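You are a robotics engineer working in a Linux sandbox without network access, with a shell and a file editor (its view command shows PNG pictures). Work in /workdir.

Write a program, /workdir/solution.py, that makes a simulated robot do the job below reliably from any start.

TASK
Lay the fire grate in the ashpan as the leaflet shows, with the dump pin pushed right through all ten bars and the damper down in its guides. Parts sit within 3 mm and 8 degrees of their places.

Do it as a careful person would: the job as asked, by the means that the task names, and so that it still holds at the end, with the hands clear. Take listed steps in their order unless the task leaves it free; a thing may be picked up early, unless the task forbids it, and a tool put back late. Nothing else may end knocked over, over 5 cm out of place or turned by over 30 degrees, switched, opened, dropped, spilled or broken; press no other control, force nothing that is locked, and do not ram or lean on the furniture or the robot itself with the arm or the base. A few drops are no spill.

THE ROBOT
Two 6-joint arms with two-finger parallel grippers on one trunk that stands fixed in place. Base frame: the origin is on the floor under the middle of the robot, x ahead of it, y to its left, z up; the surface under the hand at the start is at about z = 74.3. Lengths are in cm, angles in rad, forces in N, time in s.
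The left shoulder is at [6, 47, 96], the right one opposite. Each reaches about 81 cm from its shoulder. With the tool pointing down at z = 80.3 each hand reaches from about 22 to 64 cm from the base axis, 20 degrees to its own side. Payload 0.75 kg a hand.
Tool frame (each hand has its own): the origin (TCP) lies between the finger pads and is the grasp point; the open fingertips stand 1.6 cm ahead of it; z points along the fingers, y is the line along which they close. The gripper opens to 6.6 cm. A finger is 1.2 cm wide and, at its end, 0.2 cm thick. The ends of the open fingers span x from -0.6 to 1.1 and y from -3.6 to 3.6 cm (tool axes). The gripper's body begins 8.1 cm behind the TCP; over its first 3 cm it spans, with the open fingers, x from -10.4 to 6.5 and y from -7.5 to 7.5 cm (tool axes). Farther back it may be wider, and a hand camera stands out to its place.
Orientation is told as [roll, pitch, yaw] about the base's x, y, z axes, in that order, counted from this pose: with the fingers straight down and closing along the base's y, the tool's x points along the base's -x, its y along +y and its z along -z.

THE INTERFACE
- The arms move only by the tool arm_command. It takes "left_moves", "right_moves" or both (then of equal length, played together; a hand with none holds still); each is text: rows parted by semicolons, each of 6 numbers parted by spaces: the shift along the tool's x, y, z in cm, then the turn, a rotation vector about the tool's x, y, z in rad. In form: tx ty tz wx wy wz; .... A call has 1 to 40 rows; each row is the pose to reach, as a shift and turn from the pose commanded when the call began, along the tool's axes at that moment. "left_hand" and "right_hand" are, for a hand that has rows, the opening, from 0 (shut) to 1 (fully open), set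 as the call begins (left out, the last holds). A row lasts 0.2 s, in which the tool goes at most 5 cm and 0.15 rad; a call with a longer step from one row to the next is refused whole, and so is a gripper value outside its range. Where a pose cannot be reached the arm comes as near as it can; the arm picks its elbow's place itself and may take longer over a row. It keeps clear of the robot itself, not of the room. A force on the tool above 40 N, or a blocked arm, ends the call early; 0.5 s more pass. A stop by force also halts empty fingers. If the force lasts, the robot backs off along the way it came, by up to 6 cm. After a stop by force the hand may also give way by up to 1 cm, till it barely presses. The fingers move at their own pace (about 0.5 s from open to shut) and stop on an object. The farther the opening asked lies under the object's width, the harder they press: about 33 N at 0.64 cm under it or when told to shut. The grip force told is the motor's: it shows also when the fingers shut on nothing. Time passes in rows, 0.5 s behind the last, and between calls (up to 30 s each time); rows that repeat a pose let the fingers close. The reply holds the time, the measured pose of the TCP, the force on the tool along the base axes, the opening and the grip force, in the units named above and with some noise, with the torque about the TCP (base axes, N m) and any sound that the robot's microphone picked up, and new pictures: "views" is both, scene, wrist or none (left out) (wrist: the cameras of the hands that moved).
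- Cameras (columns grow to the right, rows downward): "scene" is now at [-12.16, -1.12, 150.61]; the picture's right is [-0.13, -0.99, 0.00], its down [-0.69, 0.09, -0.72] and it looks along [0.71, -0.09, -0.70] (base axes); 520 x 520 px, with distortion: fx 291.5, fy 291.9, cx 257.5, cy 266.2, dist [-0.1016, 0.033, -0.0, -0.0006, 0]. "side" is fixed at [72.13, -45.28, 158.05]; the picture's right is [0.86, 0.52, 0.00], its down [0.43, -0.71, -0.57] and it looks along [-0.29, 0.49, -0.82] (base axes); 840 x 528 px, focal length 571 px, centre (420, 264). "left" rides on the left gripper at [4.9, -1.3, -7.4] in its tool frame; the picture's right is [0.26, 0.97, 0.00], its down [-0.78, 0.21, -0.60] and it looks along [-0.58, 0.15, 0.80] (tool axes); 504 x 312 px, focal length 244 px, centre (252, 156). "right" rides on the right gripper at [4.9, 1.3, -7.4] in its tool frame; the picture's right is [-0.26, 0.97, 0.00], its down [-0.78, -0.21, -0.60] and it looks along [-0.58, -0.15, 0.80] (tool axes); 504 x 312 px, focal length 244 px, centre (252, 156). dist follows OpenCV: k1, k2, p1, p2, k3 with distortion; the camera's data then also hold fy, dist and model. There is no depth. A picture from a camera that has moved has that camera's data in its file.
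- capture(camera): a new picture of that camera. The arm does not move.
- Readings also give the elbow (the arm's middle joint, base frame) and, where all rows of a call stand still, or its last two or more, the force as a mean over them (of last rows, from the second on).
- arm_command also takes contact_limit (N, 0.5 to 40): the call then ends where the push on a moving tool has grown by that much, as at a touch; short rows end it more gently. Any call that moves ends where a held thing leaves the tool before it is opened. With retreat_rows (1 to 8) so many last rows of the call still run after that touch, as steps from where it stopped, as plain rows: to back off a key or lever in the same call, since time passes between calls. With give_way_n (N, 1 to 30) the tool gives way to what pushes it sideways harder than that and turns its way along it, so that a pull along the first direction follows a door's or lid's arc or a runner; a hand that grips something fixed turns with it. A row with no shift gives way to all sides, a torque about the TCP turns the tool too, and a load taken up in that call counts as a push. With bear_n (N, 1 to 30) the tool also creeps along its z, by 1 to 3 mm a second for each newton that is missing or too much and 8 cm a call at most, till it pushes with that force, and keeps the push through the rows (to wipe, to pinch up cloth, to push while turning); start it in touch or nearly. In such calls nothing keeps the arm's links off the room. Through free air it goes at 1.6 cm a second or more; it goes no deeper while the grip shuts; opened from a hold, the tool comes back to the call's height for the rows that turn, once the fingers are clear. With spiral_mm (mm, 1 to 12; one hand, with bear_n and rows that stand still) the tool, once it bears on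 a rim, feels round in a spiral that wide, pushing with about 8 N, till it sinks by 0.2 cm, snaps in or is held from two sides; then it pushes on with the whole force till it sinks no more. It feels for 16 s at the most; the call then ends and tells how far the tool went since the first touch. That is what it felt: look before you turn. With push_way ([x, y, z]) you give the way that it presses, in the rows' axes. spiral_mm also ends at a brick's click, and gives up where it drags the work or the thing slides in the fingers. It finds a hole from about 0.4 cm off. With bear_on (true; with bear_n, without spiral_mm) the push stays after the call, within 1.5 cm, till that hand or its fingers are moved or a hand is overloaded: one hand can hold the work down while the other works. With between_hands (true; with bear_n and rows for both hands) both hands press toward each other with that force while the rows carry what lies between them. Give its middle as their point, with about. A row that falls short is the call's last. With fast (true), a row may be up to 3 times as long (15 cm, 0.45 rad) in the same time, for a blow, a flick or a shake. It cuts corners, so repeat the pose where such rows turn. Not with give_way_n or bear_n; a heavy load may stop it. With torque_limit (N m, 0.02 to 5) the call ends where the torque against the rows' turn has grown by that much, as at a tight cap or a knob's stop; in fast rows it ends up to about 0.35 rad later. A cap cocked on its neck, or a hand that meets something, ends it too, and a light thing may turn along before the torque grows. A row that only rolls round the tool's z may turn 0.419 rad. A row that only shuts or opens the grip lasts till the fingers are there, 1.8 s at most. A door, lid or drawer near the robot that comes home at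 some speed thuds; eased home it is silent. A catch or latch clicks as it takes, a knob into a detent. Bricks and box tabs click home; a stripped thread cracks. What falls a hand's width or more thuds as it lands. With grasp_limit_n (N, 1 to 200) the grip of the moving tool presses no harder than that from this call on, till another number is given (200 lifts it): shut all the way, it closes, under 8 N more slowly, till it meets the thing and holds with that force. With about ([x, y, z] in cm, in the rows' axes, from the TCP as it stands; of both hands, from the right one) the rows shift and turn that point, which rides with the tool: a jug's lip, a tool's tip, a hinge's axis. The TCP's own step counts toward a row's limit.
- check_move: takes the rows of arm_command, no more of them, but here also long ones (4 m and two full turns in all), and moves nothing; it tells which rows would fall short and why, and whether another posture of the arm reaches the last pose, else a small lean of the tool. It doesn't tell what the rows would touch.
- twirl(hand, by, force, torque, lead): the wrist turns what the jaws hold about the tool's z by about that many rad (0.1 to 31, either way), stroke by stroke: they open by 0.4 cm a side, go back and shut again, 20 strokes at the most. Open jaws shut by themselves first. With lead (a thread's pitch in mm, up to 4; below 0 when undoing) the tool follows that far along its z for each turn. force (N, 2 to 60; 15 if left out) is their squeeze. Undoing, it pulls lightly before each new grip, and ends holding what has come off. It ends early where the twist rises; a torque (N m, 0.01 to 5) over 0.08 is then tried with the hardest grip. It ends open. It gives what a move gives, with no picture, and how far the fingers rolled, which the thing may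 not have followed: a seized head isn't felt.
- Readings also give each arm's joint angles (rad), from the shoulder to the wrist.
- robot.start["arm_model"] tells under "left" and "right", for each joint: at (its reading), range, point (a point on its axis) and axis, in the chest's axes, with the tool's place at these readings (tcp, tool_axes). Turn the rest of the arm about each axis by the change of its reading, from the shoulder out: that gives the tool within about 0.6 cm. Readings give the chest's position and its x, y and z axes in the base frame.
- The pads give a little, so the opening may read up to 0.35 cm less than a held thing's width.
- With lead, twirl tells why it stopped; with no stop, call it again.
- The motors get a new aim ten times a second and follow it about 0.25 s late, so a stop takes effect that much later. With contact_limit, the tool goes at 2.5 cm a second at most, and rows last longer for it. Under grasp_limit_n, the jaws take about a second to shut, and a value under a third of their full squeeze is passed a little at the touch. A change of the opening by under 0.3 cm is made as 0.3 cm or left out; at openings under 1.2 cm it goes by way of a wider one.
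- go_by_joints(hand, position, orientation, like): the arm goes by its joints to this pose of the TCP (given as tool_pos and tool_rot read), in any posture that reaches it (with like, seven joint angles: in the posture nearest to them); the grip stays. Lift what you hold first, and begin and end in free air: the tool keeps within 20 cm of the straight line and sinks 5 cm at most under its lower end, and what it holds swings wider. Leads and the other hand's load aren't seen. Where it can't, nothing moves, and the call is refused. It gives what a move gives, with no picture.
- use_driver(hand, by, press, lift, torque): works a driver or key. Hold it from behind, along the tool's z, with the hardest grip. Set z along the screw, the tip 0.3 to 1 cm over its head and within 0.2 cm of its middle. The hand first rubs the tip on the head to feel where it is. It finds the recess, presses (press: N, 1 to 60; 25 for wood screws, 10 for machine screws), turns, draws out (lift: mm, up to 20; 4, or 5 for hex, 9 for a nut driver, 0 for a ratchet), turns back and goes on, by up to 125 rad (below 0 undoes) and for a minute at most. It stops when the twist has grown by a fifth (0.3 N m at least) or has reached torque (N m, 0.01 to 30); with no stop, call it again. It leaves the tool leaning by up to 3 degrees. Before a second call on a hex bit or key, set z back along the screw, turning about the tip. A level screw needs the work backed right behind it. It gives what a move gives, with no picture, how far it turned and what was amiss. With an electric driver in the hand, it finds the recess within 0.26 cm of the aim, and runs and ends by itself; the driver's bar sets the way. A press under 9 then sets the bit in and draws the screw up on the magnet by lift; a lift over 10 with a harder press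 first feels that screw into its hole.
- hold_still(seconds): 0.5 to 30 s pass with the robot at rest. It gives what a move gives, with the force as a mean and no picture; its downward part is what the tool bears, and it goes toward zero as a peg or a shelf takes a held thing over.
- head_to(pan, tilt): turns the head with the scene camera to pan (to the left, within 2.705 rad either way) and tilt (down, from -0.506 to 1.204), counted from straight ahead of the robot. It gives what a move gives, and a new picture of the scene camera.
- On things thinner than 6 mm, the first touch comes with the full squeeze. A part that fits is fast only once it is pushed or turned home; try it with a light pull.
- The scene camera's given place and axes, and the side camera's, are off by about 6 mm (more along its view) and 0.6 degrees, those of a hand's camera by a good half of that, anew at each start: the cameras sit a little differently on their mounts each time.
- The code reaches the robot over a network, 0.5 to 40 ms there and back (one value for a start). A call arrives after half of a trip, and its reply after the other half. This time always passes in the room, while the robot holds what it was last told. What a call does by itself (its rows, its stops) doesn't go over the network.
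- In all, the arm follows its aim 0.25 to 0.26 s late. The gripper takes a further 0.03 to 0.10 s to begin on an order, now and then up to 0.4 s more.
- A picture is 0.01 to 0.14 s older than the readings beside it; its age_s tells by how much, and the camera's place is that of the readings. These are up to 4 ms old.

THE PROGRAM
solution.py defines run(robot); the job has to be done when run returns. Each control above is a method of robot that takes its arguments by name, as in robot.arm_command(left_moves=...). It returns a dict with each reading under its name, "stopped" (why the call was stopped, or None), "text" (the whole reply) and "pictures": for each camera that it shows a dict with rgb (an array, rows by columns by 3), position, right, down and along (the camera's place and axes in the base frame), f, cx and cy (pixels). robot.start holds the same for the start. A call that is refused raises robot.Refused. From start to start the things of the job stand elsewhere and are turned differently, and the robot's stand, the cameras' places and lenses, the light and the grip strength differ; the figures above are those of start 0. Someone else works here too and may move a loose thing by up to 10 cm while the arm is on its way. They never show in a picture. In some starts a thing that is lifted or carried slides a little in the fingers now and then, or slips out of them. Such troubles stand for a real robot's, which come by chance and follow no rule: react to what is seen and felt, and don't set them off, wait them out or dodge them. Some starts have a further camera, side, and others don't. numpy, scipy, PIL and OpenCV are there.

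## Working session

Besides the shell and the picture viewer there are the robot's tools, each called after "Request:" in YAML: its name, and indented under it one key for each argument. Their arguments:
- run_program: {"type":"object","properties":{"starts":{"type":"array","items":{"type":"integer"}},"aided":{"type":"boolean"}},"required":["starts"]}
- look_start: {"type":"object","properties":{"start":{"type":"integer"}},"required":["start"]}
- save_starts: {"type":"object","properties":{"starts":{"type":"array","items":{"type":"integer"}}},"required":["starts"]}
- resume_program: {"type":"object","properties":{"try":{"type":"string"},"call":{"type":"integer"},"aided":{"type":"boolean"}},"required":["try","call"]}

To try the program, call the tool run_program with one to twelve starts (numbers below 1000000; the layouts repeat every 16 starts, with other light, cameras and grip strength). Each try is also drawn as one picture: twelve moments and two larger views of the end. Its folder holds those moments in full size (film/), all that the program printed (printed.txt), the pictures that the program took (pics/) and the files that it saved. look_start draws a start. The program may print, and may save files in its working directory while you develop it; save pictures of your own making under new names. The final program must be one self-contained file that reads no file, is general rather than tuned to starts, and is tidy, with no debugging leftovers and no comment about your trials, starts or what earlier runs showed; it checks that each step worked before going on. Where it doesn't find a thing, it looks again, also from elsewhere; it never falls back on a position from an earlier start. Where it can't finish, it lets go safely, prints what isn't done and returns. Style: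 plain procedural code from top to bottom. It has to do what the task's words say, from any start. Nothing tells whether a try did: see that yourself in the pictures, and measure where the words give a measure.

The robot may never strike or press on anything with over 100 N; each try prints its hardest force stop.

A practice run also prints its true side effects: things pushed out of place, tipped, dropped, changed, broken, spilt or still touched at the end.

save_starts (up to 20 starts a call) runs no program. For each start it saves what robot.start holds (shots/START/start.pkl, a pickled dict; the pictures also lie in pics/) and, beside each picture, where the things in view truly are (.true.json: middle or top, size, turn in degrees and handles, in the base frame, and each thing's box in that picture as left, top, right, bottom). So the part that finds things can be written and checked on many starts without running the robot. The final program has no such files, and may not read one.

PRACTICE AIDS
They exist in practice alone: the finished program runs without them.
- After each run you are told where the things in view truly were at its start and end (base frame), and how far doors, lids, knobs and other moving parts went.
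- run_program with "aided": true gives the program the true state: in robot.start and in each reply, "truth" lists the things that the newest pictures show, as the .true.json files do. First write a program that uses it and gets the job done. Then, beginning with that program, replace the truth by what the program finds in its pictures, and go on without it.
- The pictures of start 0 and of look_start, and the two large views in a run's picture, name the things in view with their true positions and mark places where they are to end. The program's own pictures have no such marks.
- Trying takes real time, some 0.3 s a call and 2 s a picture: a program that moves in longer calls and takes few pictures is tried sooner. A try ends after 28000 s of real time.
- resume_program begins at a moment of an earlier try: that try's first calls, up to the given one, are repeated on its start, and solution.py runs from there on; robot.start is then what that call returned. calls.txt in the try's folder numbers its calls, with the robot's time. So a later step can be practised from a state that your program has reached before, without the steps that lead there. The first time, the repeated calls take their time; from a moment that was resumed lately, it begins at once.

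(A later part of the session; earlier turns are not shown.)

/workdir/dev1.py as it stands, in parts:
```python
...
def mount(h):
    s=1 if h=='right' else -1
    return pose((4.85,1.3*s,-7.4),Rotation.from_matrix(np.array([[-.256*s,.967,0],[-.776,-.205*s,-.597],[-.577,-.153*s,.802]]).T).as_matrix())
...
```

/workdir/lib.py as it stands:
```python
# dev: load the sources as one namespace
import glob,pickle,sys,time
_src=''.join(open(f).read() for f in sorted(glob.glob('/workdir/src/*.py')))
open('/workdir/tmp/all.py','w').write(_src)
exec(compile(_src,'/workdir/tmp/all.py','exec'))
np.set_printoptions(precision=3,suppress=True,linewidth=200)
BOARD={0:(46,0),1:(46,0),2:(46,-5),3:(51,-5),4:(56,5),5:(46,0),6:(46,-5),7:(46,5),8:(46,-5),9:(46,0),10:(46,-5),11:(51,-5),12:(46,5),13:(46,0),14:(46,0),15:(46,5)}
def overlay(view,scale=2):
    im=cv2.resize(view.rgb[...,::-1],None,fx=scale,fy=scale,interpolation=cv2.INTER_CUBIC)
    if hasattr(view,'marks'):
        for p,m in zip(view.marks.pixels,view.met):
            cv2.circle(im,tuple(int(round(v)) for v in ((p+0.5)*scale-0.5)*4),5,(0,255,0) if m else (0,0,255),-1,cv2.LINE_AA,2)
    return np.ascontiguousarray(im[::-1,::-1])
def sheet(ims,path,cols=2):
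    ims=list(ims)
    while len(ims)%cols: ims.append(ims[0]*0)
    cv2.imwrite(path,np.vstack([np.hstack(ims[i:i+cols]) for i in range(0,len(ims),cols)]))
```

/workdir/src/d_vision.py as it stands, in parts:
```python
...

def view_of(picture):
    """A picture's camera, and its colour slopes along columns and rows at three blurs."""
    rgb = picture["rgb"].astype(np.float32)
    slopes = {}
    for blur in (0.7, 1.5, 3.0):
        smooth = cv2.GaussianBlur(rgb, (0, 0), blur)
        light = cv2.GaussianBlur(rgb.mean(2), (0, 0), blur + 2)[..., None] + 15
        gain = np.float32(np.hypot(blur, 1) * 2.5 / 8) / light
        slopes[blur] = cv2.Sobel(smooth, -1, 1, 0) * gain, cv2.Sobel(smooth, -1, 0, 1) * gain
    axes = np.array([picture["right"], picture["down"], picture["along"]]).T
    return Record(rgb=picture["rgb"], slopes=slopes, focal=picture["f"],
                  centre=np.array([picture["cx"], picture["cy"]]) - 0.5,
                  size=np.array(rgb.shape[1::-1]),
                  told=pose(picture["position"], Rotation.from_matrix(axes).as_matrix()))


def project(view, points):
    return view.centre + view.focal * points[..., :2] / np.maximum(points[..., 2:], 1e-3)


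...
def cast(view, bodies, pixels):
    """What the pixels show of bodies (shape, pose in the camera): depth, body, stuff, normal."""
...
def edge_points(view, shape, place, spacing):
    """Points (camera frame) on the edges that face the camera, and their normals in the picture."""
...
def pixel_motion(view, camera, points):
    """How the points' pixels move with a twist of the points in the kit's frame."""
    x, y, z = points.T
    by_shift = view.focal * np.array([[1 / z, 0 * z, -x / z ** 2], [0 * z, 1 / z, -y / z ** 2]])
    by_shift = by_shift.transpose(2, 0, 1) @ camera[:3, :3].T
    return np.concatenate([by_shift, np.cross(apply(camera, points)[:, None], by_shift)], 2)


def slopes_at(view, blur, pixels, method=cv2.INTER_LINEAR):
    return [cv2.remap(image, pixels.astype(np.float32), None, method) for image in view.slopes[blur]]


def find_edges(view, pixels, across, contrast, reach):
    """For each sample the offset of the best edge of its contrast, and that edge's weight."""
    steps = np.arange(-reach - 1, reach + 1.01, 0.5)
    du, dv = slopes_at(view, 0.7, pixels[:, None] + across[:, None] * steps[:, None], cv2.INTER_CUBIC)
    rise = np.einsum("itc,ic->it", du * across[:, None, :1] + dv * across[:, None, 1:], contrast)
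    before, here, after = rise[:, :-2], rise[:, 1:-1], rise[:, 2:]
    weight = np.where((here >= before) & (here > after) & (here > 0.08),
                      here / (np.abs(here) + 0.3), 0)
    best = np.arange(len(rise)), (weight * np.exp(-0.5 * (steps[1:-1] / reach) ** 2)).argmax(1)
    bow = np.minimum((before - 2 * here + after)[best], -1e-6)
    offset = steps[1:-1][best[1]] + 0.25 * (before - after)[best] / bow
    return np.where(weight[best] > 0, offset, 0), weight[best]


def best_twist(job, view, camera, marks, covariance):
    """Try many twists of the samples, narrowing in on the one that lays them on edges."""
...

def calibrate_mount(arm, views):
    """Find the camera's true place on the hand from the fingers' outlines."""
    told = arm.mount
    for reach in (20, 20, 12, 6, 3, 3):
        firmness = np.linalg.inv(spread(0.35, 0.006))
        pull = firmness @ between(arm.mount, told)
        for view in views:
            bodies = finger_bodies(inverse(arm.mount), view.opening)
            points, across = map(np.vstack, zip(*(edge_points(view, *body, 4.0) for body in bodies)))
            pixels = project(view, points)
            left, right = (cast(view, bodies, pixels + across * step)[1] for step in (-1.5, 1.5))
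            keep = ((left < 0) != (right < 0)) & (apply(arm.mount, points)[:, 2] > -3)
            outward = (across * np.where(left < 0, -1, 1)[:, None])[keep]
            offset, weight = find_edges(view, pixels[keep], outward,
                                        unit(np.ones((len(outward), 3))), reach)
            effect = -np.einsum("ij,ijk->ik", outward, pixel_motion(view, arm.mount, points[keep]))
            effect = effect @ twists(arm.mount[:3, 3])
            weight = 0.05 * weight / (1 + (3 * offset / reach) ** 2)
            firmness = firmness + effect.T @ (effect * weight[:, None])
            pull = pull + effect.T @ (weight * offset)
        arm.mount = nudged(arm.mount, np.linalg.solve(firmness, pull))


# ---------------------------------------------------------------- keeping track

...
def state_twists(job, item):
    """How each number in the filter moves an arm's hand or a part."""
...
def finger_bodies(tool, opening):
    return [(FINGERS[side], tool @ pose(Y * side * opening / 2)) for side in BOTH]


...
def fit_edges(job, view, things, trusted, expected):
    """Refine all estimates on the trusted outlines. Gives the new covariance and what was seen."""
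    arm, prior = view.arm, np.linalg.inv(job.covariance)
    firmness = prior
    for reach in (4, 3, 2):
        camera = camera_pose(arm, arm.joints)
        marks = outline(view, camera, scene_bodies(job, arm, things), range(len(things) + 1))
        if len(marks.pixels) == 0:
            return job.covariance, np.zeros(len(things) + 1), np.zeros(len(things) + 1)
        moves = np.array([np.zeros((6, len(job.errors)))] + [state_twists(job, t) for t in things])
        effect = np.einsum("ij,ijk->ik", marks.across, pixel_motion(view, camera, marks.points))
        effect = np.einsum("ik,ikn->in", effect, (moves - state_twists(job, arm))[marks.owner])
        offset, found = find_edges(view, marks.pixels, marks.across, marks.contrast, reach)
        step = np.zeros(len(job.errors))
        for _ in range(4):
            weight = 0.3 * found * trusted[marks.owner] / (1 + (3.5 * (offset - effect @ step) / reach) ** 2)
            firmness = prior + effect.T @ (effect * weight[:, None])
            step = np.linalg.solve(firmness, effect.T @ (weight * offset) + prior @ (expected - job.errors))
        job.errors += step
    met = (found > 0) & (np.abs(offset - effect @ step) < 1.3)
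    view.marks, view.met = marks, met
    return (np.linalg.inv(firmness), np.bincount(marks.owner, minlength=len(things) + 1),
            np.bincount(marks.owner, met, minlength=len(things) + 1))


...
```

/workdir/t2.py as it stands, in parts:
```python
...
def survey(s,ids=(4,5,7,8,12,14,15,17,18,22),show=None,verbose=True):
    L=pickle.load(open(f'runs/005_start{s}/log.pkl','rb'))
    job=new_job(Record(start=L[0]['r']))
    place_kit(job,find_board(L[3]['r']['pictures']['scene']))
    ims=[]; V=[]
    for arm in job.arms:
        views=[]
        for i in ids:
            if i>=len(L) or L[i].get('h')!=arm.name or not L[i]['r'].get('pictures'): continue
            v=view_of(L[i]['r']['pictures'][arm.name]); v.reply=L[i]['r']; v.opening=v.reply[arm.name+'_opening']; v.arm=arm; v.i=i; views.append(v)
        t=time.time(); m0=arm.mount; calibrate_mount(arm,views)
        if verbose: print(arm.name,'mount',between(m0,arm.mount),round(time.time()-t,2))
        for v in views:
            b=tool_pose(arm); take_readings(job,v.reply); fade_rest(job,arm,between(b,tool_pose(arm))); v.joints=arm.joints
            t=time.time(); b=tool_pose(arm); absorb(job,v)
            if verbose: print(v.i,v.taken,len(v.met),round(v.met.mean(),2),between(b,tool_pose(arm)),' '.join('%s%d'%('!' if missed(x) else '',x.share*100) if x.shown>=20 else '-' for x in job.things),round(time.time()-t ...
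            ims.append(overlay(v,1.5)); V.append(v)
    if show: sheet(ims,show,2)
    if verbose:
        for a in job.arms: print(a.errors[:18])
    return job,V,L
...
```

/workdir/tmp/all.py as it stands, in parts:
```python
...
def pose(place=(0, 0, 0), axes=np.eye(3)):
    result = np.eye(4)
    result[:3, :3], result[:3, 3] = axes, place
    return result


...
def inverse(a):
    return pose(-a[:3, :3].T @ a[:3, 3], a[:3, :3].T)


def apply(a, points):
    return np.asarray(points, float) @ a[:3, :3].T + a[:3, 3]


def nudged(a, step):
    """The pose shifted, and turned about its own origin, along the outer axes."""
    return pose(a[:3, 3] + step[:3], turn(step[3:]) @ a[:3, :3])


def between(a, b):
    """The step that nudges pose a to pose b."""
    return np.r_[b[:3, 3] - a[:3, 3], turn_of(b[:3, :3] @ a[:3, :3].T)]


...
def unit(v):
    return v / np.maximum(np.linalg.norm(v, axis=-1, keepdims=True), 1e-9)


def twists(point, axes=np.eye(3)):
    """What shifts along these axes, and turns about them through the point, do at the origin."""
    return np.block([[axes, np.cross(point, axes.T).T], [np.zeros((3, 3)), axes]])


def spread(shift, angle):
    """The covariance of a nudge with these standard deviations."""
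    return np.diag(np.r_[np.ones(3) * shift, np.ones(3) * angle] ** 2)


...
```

View /workdir/tmp/m.png

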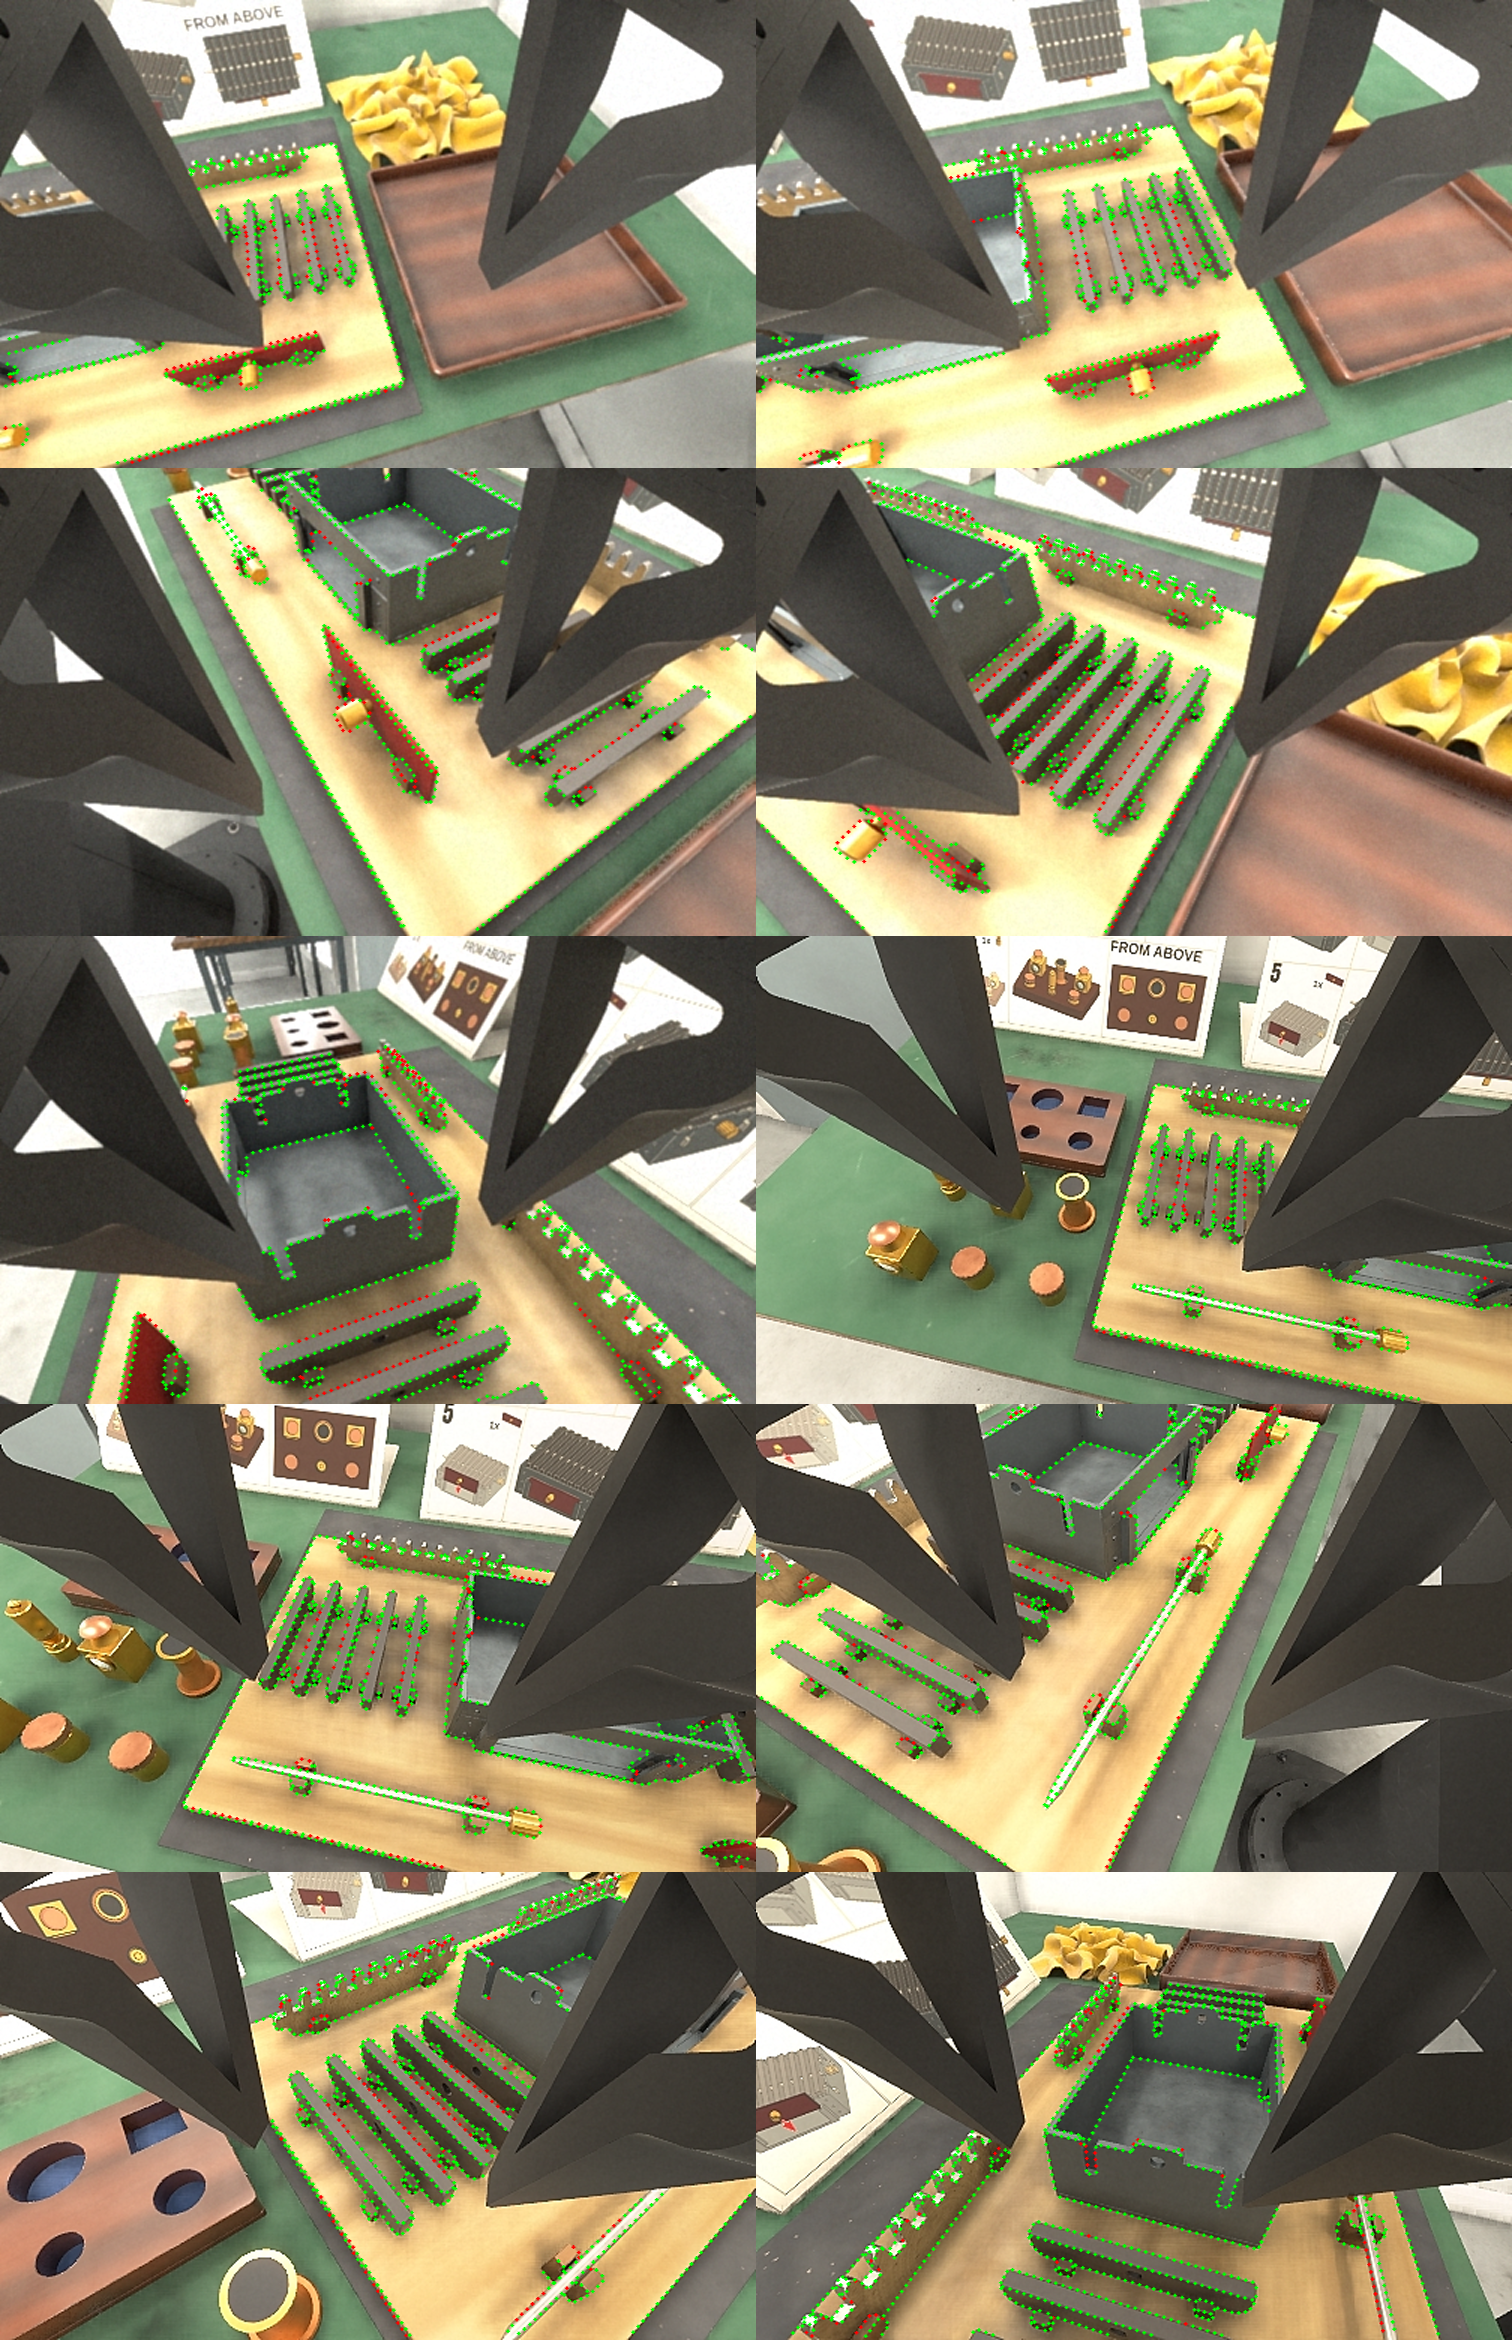

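```bash
cd /workdir && python t2.py 3 4 8 14 2 | grep -v '^ *\[' | cut -c1-170
```

```text
start 3
right mount [-0.37   0.081 -0.153  0.004 -0.002 -0.012] 0.07
4 True 465 0.7 [-0.928 -0.358 -1.158 -0.011  0.012 -0.045] 53 93 - - - 75 72 64 - - - - - - !11 0.28
5 True 799 0.76 [ 0.114 -0.067 -0.188  0.003 -0.006  0.001] 75 96 - 64 70 82 76 98 - - - - - - !10 0.3
7 True 675 0.77 [ 0.323  1.02  -0.123 -0.006 -0.     0.001] 91 - - 58 70 - - 79 - - - - - 97 !13 0.41
8 True 856 0.76 [ 0.004 -0.053  0.075 -0.     0.     0.   ] 95 85 87 72 72 72 73 79 - - - - - - !10 0.51
12 True 845 0.79 [-0.002  0.353  0.077 -0.004 -0.001  0.002] 89 74 70 79 85 - - - - - 100 90 - - !14 0.38
left mount [-0.    -0.155 -0.01  -0.003 -0.001  0.006] 0.07
14 True 480 0.84 [-0.361 -0.449  0.697 -0.02   0.004  0.041] 98 - 89 - - - - - - 86 - 78 !3 98 - 0.27
15 True 788 0.83 [-0.046 -0.012 -0.047 -0.    -0.001  0.001] 89 - 92 - - - - - 58 80 86 95 !2 96 - 0.32
17 True 763 0.76 [ 0.024  0.086 -0.011  0.002 -0.001  0.   ] 92 - - - - - - - 67 71 - - !0 91 !15 0.39
18 True 897 0.79 [-0.014 -0.088 -0.008  0.003  0.001 -0.   ] 87 79 85 - - - - - 85 76 78 75 !4 92 - 0.52
22 True 917 0.88 [ 0.048  0.082 -0.041 -0.    -0.001  0.001] 85 82 82 - - 96 100 - 98 95 - - - 73 - 0.22
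start 4
right mount [ 0.066 -0.409 -0.287  0.001  0.003  0.003] 0.06
4 True 516 0.72 [ 1.425 -0.644 -0.042 -0.029  0.009  0.02 ] 100 90 - - 80 77 64 82 - - - - - - !13 0.27
5 True 755 0.84 [ 0.086  0.186  0.213 -0.003  0.002 -0.   ] 92 100 - 67 78 85 83 100 - - - - - - !13 0.28
7 True 606 0.77 [ 0.218  0.165 -0.071 -0.006 -0.004 -0.001] 90 - - 65 - - - 84 - - - - - 93 !16 0.39
8 True 901 0.76 [-0.077  0.04  -0.042 -0.002 -0.001  0.004] 92 87 81 50 72 77 74 80 - - - - - - !0 0.48
left mount [-0.082 -0.293 -0.266  0.    -0.002 -0.002] 0.08
12 True 510 0.93 [ 0.373 -0.144 -0.01   0.043 -0.046 -0.097] 100 - 100 - - - - - - 87 - 67 82 97 - 0.19
14 True 769 0.89 [ 0.068 -0.149  0.146  0.003 -0.002  0.001] 93 - 90 - - - - - 89 87 77 83 100 100 - 0.21
15 True 762 0.9 [ 0.013 -0.124 -0.066  0.003  0.001  0.002] 95 - - - - - - - 65 - - 93 92 99 - 0.37
17 True 587 0.92 [-0.06  -0.128 -0.103  0.001  0.001 -0.004] 100 - 88 - - - - - 92 88 85 91 97 - - 0.14
18 True 612 0.9 [-0.121 -0.105 -0.081 -0.003  0.002 -0.001] 91 76 86 - - - - - - - 91 79 100 - - 0.16
start 8
right mount [ 0.037 -0.013 -0.618  0.001  0.001 -0.002] 0.07
4 True 485 0.74 [-0.216 -0.736 -0.085  0.001  0.04   0.01 ] 100 89 - - 85 73 57 !10 - - - - - - 67 0.26
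5 True 777 0.82 [ 0.041 -0.038  0.212  0.001  0.005  0.003] 89 93 - 52 62 78 100 !10 - - - - - - 85 0.29
7 True 642 0.82 [ 0.12  -0.018 -0.038 -0.006  0.007  0.001] 89 - - 64 73 - - !0 - - - - - 92 86 0.35
8 True 896 0.74 [-0.054  0.014  0.068 -0.001  0.001  0.001] 93 90 82 66 78 77 71 !3 - - - - - - 86 0.44
12 True 943 0.85 [-0.029  0.036  0.037 -0.     0.    -0.001] 90 82 71 74 70 90 - - - - 100 100 - - 81 0.21
left mount [-0.328  0.193  0.642  0.001 -0.001  0.001] 0.07
14 True 597 0.85 [-1.508  0.173  0.942 -0.012  0.024 -0.032] !42 - 96 - - - - - 100 80 85 67 86 98 - 0.34
15 True 823 0.85 [ 0.241  0.144 -0.011 -0.004 -0.    -0.001] 65 - 98 - - - - - 70 78 83 83 100 98 - 0.22
17 True 754 0.89 [-0.154 -0.193 -0.024  0.002  0.001  0.001] 95 - - - - - - - 71 80 - 78 81 98 83 0.45
18 True 968 0.85 [-0.116  0.036  0.003  0.002  0.001 -0.002] 92 91 86 - - - - - 95 76 81 79 93 62 - 0.3
22 True 981 0.87 [ 0.019  0.21  -0.034  0.001 -0.002  0.003] 89 83 89 - - 100 100 - 100 100 - - - 48 73 0.39
start 14
right mount [-0.341  0.002  0.264  0.002 -0.003  0.002] 0.07
4 True 539 0.8 [-1.862  0.635  0.012  0.025  0.025  0.026] 94 96 - !9 97 81 57 64 - - - - - - 77 0.28
5 True 819 0.87 [ 0.171 -0.16   0.11   0.     0.003  0.001] 86 97 - !17 75 79 79 97 - - - - - 93 87 0.33
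7 True 705 0.88 [ 0.065 -0.058 -0.029  0.003 -0.    -0.002] 92 - - !23 - - 91 74 - - - - - 94 86 0.41
8 True 920 0.77 [-0.086 -0.055  0.021 -0.001 -0.001  0.   ] 92 83 80 !21 100 77 70 77 - - - - - - 79 0.48
12 True 933 0.8 [ 0.024 -0.029  0.016  0.001 -0.001 -0.002] 87 80 60 !12 100 - - - - - 100 100 - - 96 0.38
left mount [-0.254  0.214  0.485 -0.003 -0.001 -0.002] 0.08
14 True 566 0.86 [-1.352  0.552  0.146 -0.009  0.052 -0.037] 96 - 98 - - - - - 96 75 81 57 83 93 - 0.2
15 True 805 0.88 [ 0.326  0.264  0.019 -0.005  0.001 -0.005] 82 - 89 - - - - - 52 55 88 77 100 97 - 0.2
17 True 695 0.89 [ 0.091 -0.014 -0.039 -0.004 -0.     0.001] 93 - - - - - - - 64 - - 93 87 97 - 0.39
18 True 955 0.83 [-0.044  0.024  0.045  0.002  0.001 -0.   ] 90 85 83 - - - - - 80 100 78 70 76 82 - 0.5
22 True 987 0.87 [ 0.014  0.088  0.032 -0.    -0.    -0.001] 85 76 88 - - 100 100 - 97 82 - - - 54 96 0.38
start 2
right mount [ 0.022  0.111  0.444  0.004 -0.002 -0.012] 0.07
4 True 491 0.66 [ 0.701 -0.939  0.681 -0.    -0.005 -0.019] 98 82 - - 64 - 64 71 - - - - - - !11 0.25
5 True 778 0.79 [-0.08  -0.025  0.061 -0.     0.     0.   ] 92 95 - 69 70 84 78 97 - - - - - - !7 0.31
7 True 798 0.77 [-0.095 -0.235 -0.065 -0.004  0.008 -0.001] 92 - - 66 73 - 95 69 - - - - - 97 !12 0.38
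8 True 924 0.76 [-0.157  0.06   0.028 -0.     0.     0.006] 78 86 75 63 72 74 73 80 - - - - - - !8 0.47
12 True 944 0.81 [ 0.095 -0.218 -0.08  -0.001 -0.001 -0.004] 84 79 62 83 79 91 - - - - 100 100 - - !2 0.39
left mount [-0.127  0.242  0.295 -0.003 -0.001  0.   ] 0.08
14 True 535 0.85 [ 0.28  -0.175 -0.146 -0.    -0.007  0.001] 97 - 94 - - - - - - 85 77 53 78 100 - 0.22
15 True 789 0.86 [-0.013  0.04   0.097  0.001  0.    -0.001] 86 - 90 - - - - - 58 54 89 81 97 97 - 0.2
17 True 717 0.86 [ 0.185 -0.3   -0.089  0.003  0.001  0.006] 91 - - - - - - - 66 71 - 100 79 93 !16 0.41
18 True 903 0.8 [-0.15  -0.133  0.039  0.003  0.004 -0.006] 88 82 76 - - - - - 85 73 78 69 85 84 - 0.3
22 True 947 0.85 [ 0.13   0.12  -0.063 -0.001 -0.005  0.005] 84 79 83 - - 95 100 - 97 93 - - - 58 - 0.39
```

```bash
cd /workdir && python - <<'EOF'
from t2 import *
job,V,L=survey(3,ids=(4,5,7,8,14))
sheet([overlay(v,1.6) for v in V[:4]],'tmp/m.png')
print(np.sqrt(np.diag(job.covariance))[:24])
EOF
```

```text
right mount [-0.325  0.161 -0.327  0.003 -0.002 -0.008] 0.05
4 True 455 0.7 [-0.872 -0.424 -1.292 -0.013  0.013 -0.042] 53 92 - - - 75 72 64 - - - - - - !10 0.24
5 True 790 0.76 [ 0.112 -0.081 -0.215  0.003 -0.006  0.001] 74 96 - 64 70 82 76 98 - - - - - - !10 0.27
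7 True 673 0.77 [ 0.372  1.134 -0.132 -0.005 -0.001  0.   ] 91 - - 58 70 - - 79 - - - - - 97 !13 0.38
8 True 848 0.76 [ 0.009 -0.058  0.074  0.    -0.     0.   ] 95 85 87 72 72 71 73 79 - - - - - - !10 0.45
left mount [ 0.066 -0.273 -0.259 -0.001 -0.     0.001] 0.02
14 True 463 0.84 [-0.426 -0.367  0.554 -0.017  0.004  0.04 ] 95 - 97 - - - - - - - - 78 !3 98 - 0.25
[-0.005  0.001 -0.003 -0.011  0.017  0.025 -1.466  1.042 -1.503  0.001  0.001 -0.012 -0.361 -0.487  0.094  0.002 -0.     0.002]
[ 0.001 -0.003 -0.002  0.014 -0.003  0.035 -0.382  0.858 -0.065 -0.    -0.001 -0.012  0.007 -0.005 -0.021  0.    -0.    -0.   ]
[0.008 0.006 0.007 0.004 0.008 0.008 0.172 0.228 0.289 0.004 0.004 0.008 0.087 0.091 0.146 0.003 0.003 0.005 0.052 0.055 0.052 0.002 0.002 0.002]
```

View /workdir/tmp/m.png

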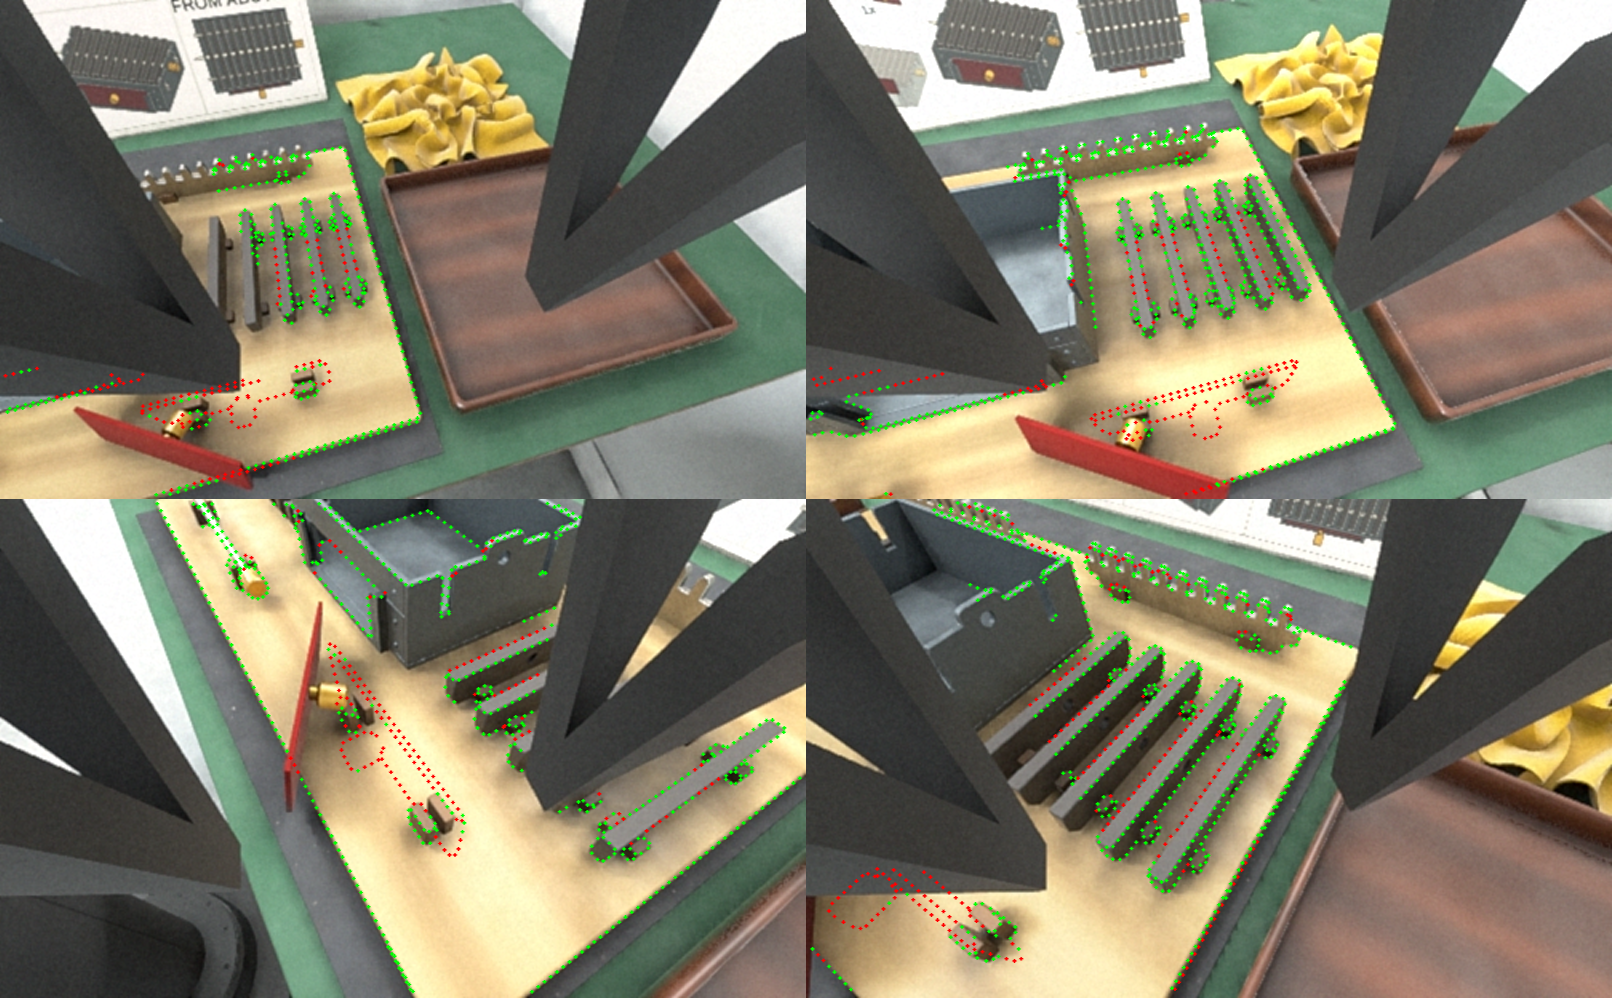

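```bash
cd /workdir && python - <<'EOF'
s=open('src/d_vision.py').read()
a=s.index('def calibrate_mount'); b=s.index('# ---------------------------------------------------------------- keeping track')
s=s[:a]+'''def finger_outline(view, arm):
    bodies = finger_bodies(inverse(arm.mount), view.opening)
    points, across = map(np.vstack, zip(*(edge_points(view, *body, 4.0) for body in bodies)))
    pixels = project(view, points)
    left, right = (cast(view, bodies, pixels + across * step)[1] for step in (-1.5, 1.5))
    keep = ((left < 0) != (right < 0)) & (apply(arm.mount, points)[:, 2] > -3)
    return Record(points=points[keep], pixels=pixels[keep], contrast=unit(np.ones((keep.sum(), 3))),
                  across=(across * np.where(left < 0, -1, 1)[:, None])[keep])


def calibrate_mount(job, arm, views):
    """Find the camera's true place on the hand from the outlines of the open fingers."""
    told = arm.mount
    lightest = Record(**vars(views[0]))
    lightest.slopes = slopes_of(np.max([view.rgb for view in views], 0))
    for shift in (0.6, 0.3, 0.1):
        about = twists(arm.mount[:3, 3])
        twist = best_twist(job, lightest, arm.mount, finger_outline(lightest, arm),
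                           about @ spread(shift, 0.002) @ about.T)
        arm.mount = nudged(arm.mount, -np.linalg.solve(about, twist))
    for reach in (8, 6, 3, 3):
        firmness = np.linalg.inv(spread(0.35, 0.006))
        pull = firmness @ between(arm.mount, told)
        for view in views:
            marks = finger_outline(view, arm)
            offset, found = find_edges(view, marks, reach)
            effect = -edge_motion(view, arm.mount, marks) @ twists(arm.mount[:3, 3])
            weight = 0.05 * found / (1 + (3 * offset / reach) ** 2)
            firmness = firmness + effect.T @ (effect * weight[:, None])
            pull = pull + effect.T @ (weight * offset)
        arm.mount = nudged(arm.mount, np.linalg.solve(firmness, pull))
    offset, found = find_edges(lightest, finger_outline(lightest, arm), 3)
    return np.mean((found > 0) & (np.abs(offset) < 2))


'''+s[b:]
a=s.index('def view_of'); b=s.index('def project')
s=s[:a]+'''def slopes_of(rgb):
    """A picture's colour slopes along its columns and rows, at three blurs."""
    rgb, slopes = rgb.astype(np.float32), {}
    for blur in (0.7, 1.5, 3.0):
        smooth = cv2.GaussianBlur(rgb, (0, 0), blur)
        light = cv2.GaussianBlur(rgb.mean(2), (0, 0), blur + 2)[..., None] + 15
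        gain = np.float32(np.hypot(blur, 1) * 2.5 / 8) / light
        slopes[blur] = cv2.Sobel(smooth, -1, 1, 0) * gain, cv2.Sobel(smooth, -1, 0, 1) * gain
    return slopes


def view_of(picture):
    axes = np.array([picture["right"], picture["down"], picture["along"]]).T
    return Record(rgb=picture["rgb"], slopes=slopes_of(picture["rgb"]), focal=picture["f"],
                  centre=np.array([picture["cx"], picture["cy"]]) - 0.5,
                  size=np.array(picture["rgb"].shape[1::-1]),
                  told=pose(picture["position"], Rotation.from_matrix(axes).as_matrix()))


'''+s[b:]
s=s.replace('''def slopes_at(''','''def edge_motion(view, camera, marks):
    """How far each sample moves across its edge with a twist."""
    return np.einsum("ij,ijk->ik", marks.across, pixel_motion(view, camera, marks.points))


def slopes_at(''')
s=s.replace('''def find_edges(view, pixels, across, contrast, reach):''','''def find_edges(view, marks, reach):''')
s=s.replace('''    steps = np.arange(-reach - 1, reach + 1.01, 0.5)
    du, dv = slopes_at(view, 0.7, pixels[:, None] + across[:, None] * steps[:, None], cv2.INTER_CUBIC)
    rise = np.einsum("itc,ic->it", du * across[:, None, :1] + dv * across[:, None, 1:], contrast)
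''','''    steps, across = np.arange(-reach - 1, reach + 1.01, 0.5), marks.across[:, None]
    du, dv = slopes_at(view, 0.7, marks.pixels[:, None] + across * steps[:, None], cv2.INTER_CUBIC)
    rise = np.einsum("itc,ic->it", du * across[..., :1] + dv * across[..., 1:], marks.contrast)
''')
s=s.replace('''        effect = np.einsum("ij,ijk->ik", marks.across, pixel_motion(view, camera, marks.points))
        effect = np.einsum("ik,ikn->in", effect, (moves - state_twists(job, arm))[marks.owner])
        offset, found = find_edges(view, marks.pixels, marks.across, marks.contrast, reach)
''','''        effect = np.einsum("ik,ikn->in", edge_motion(view, camera, marks),
                           (moves - state_twists(job, arm))[marks.owner])
        offset, found = find_edges(view, marks, reach)
''')
open('src/d_vision.py','w').write(s)
s=open('t2.py').read()
s=s.replace("calibrate_mount(arm,views)","q=calibrate_mount(job,arm,views)").replace("between(m0,arm.mount),","between(m0,arm.mount),round(q,2),")
open('t2.py','w').write(s)
EOF
python t2.py 29 2 4 3 9 11 7 6 1 8 14 0 | grep mount
```

```text
right mount [-0.037 -0.009 -0.493  0.002 -0.004  0.   ] 0.99 0.13
left mount [ 0.121 -0.247 -0.267  0.001 -0.002 -0.002] 1.0 0.14
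right mount [ 0.2    0.437 -0.221 -0.001 -0.001  0.001] 1.0 0.14
left mount [-0.127  0.242  0.295 -0.003 -0.001  0.   ] 0.99 0.13
right mount [ 0.066 -0.409 -0.287  0.001  0.003  0.003] 1.0 0.11
left mount [-0.082 -0.293 -0.266  0.    -0.002 -0.002] 1.0 0.12
right mount [-1.024 -0.482  1.208  0.     0.001  0.004] 1.0 0.14
left mount [ 0.074 -0.292 -0.284 -0.002 -0.001  0.   ] 1.0 0.13
right mount [-0.023 -0.092  0.492 -0.001  0.002  0.003] 1.0 0.12
left mount [-0.036  0.17  -0.284 -0.002 -0.001 -0.003] 1.0 0.13
right mount [ 0.179  0.026  0.239  0.002  0.    -0.   ] 1.0 0.12
left mount [-0.053 -0.076  0.151 -0.003 -0.001  0.002] 1.0 0.13
right mount [-0.098  0.082  0.08  -0.001 -0.     0.003] 1.0 0.14
left mount [-0.079  0.001  0.261  0.001 -0.001 -0.005] 1.0 0.14
right mount [-0.631 -0.048  0.184  0.001  0.    -0.   ] 1.0 0.14
left mount [ 0.117  0.145 -0.406  0.001 -0.001 -0.003] 1.0 0.13
right mount [ 0.314  0.078  0.261 -0.     0.001  0.001] 1.0 0.13
left mount [-0.08  -0.16  -0.117 -0.    -0.001 -0.003] 1.0 0.13
right mount [ 0.037 -0.013 -0.618  0.001  0.001 -0.002] 1.0 0.14
left mount [-0.508  0.1   -0.228  0.002 -0.001 -0.01 ] 0.99 0.14
right mount [-0.341  0.002  0.264  0.002 -0.003  0.002] 0.99 0.13
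left mount [-0.254  0.214  0.485 -0.003 -0.001 -0.002] 1.0 0.14
right mount [ 0.232  0.349 -0.45  -0.001 -0.003  0.003] 0.99 0.13
left mount [ 0.042 -0.184  0.491  0.001 -0.002 -0.   ] 1.0 0.14
```

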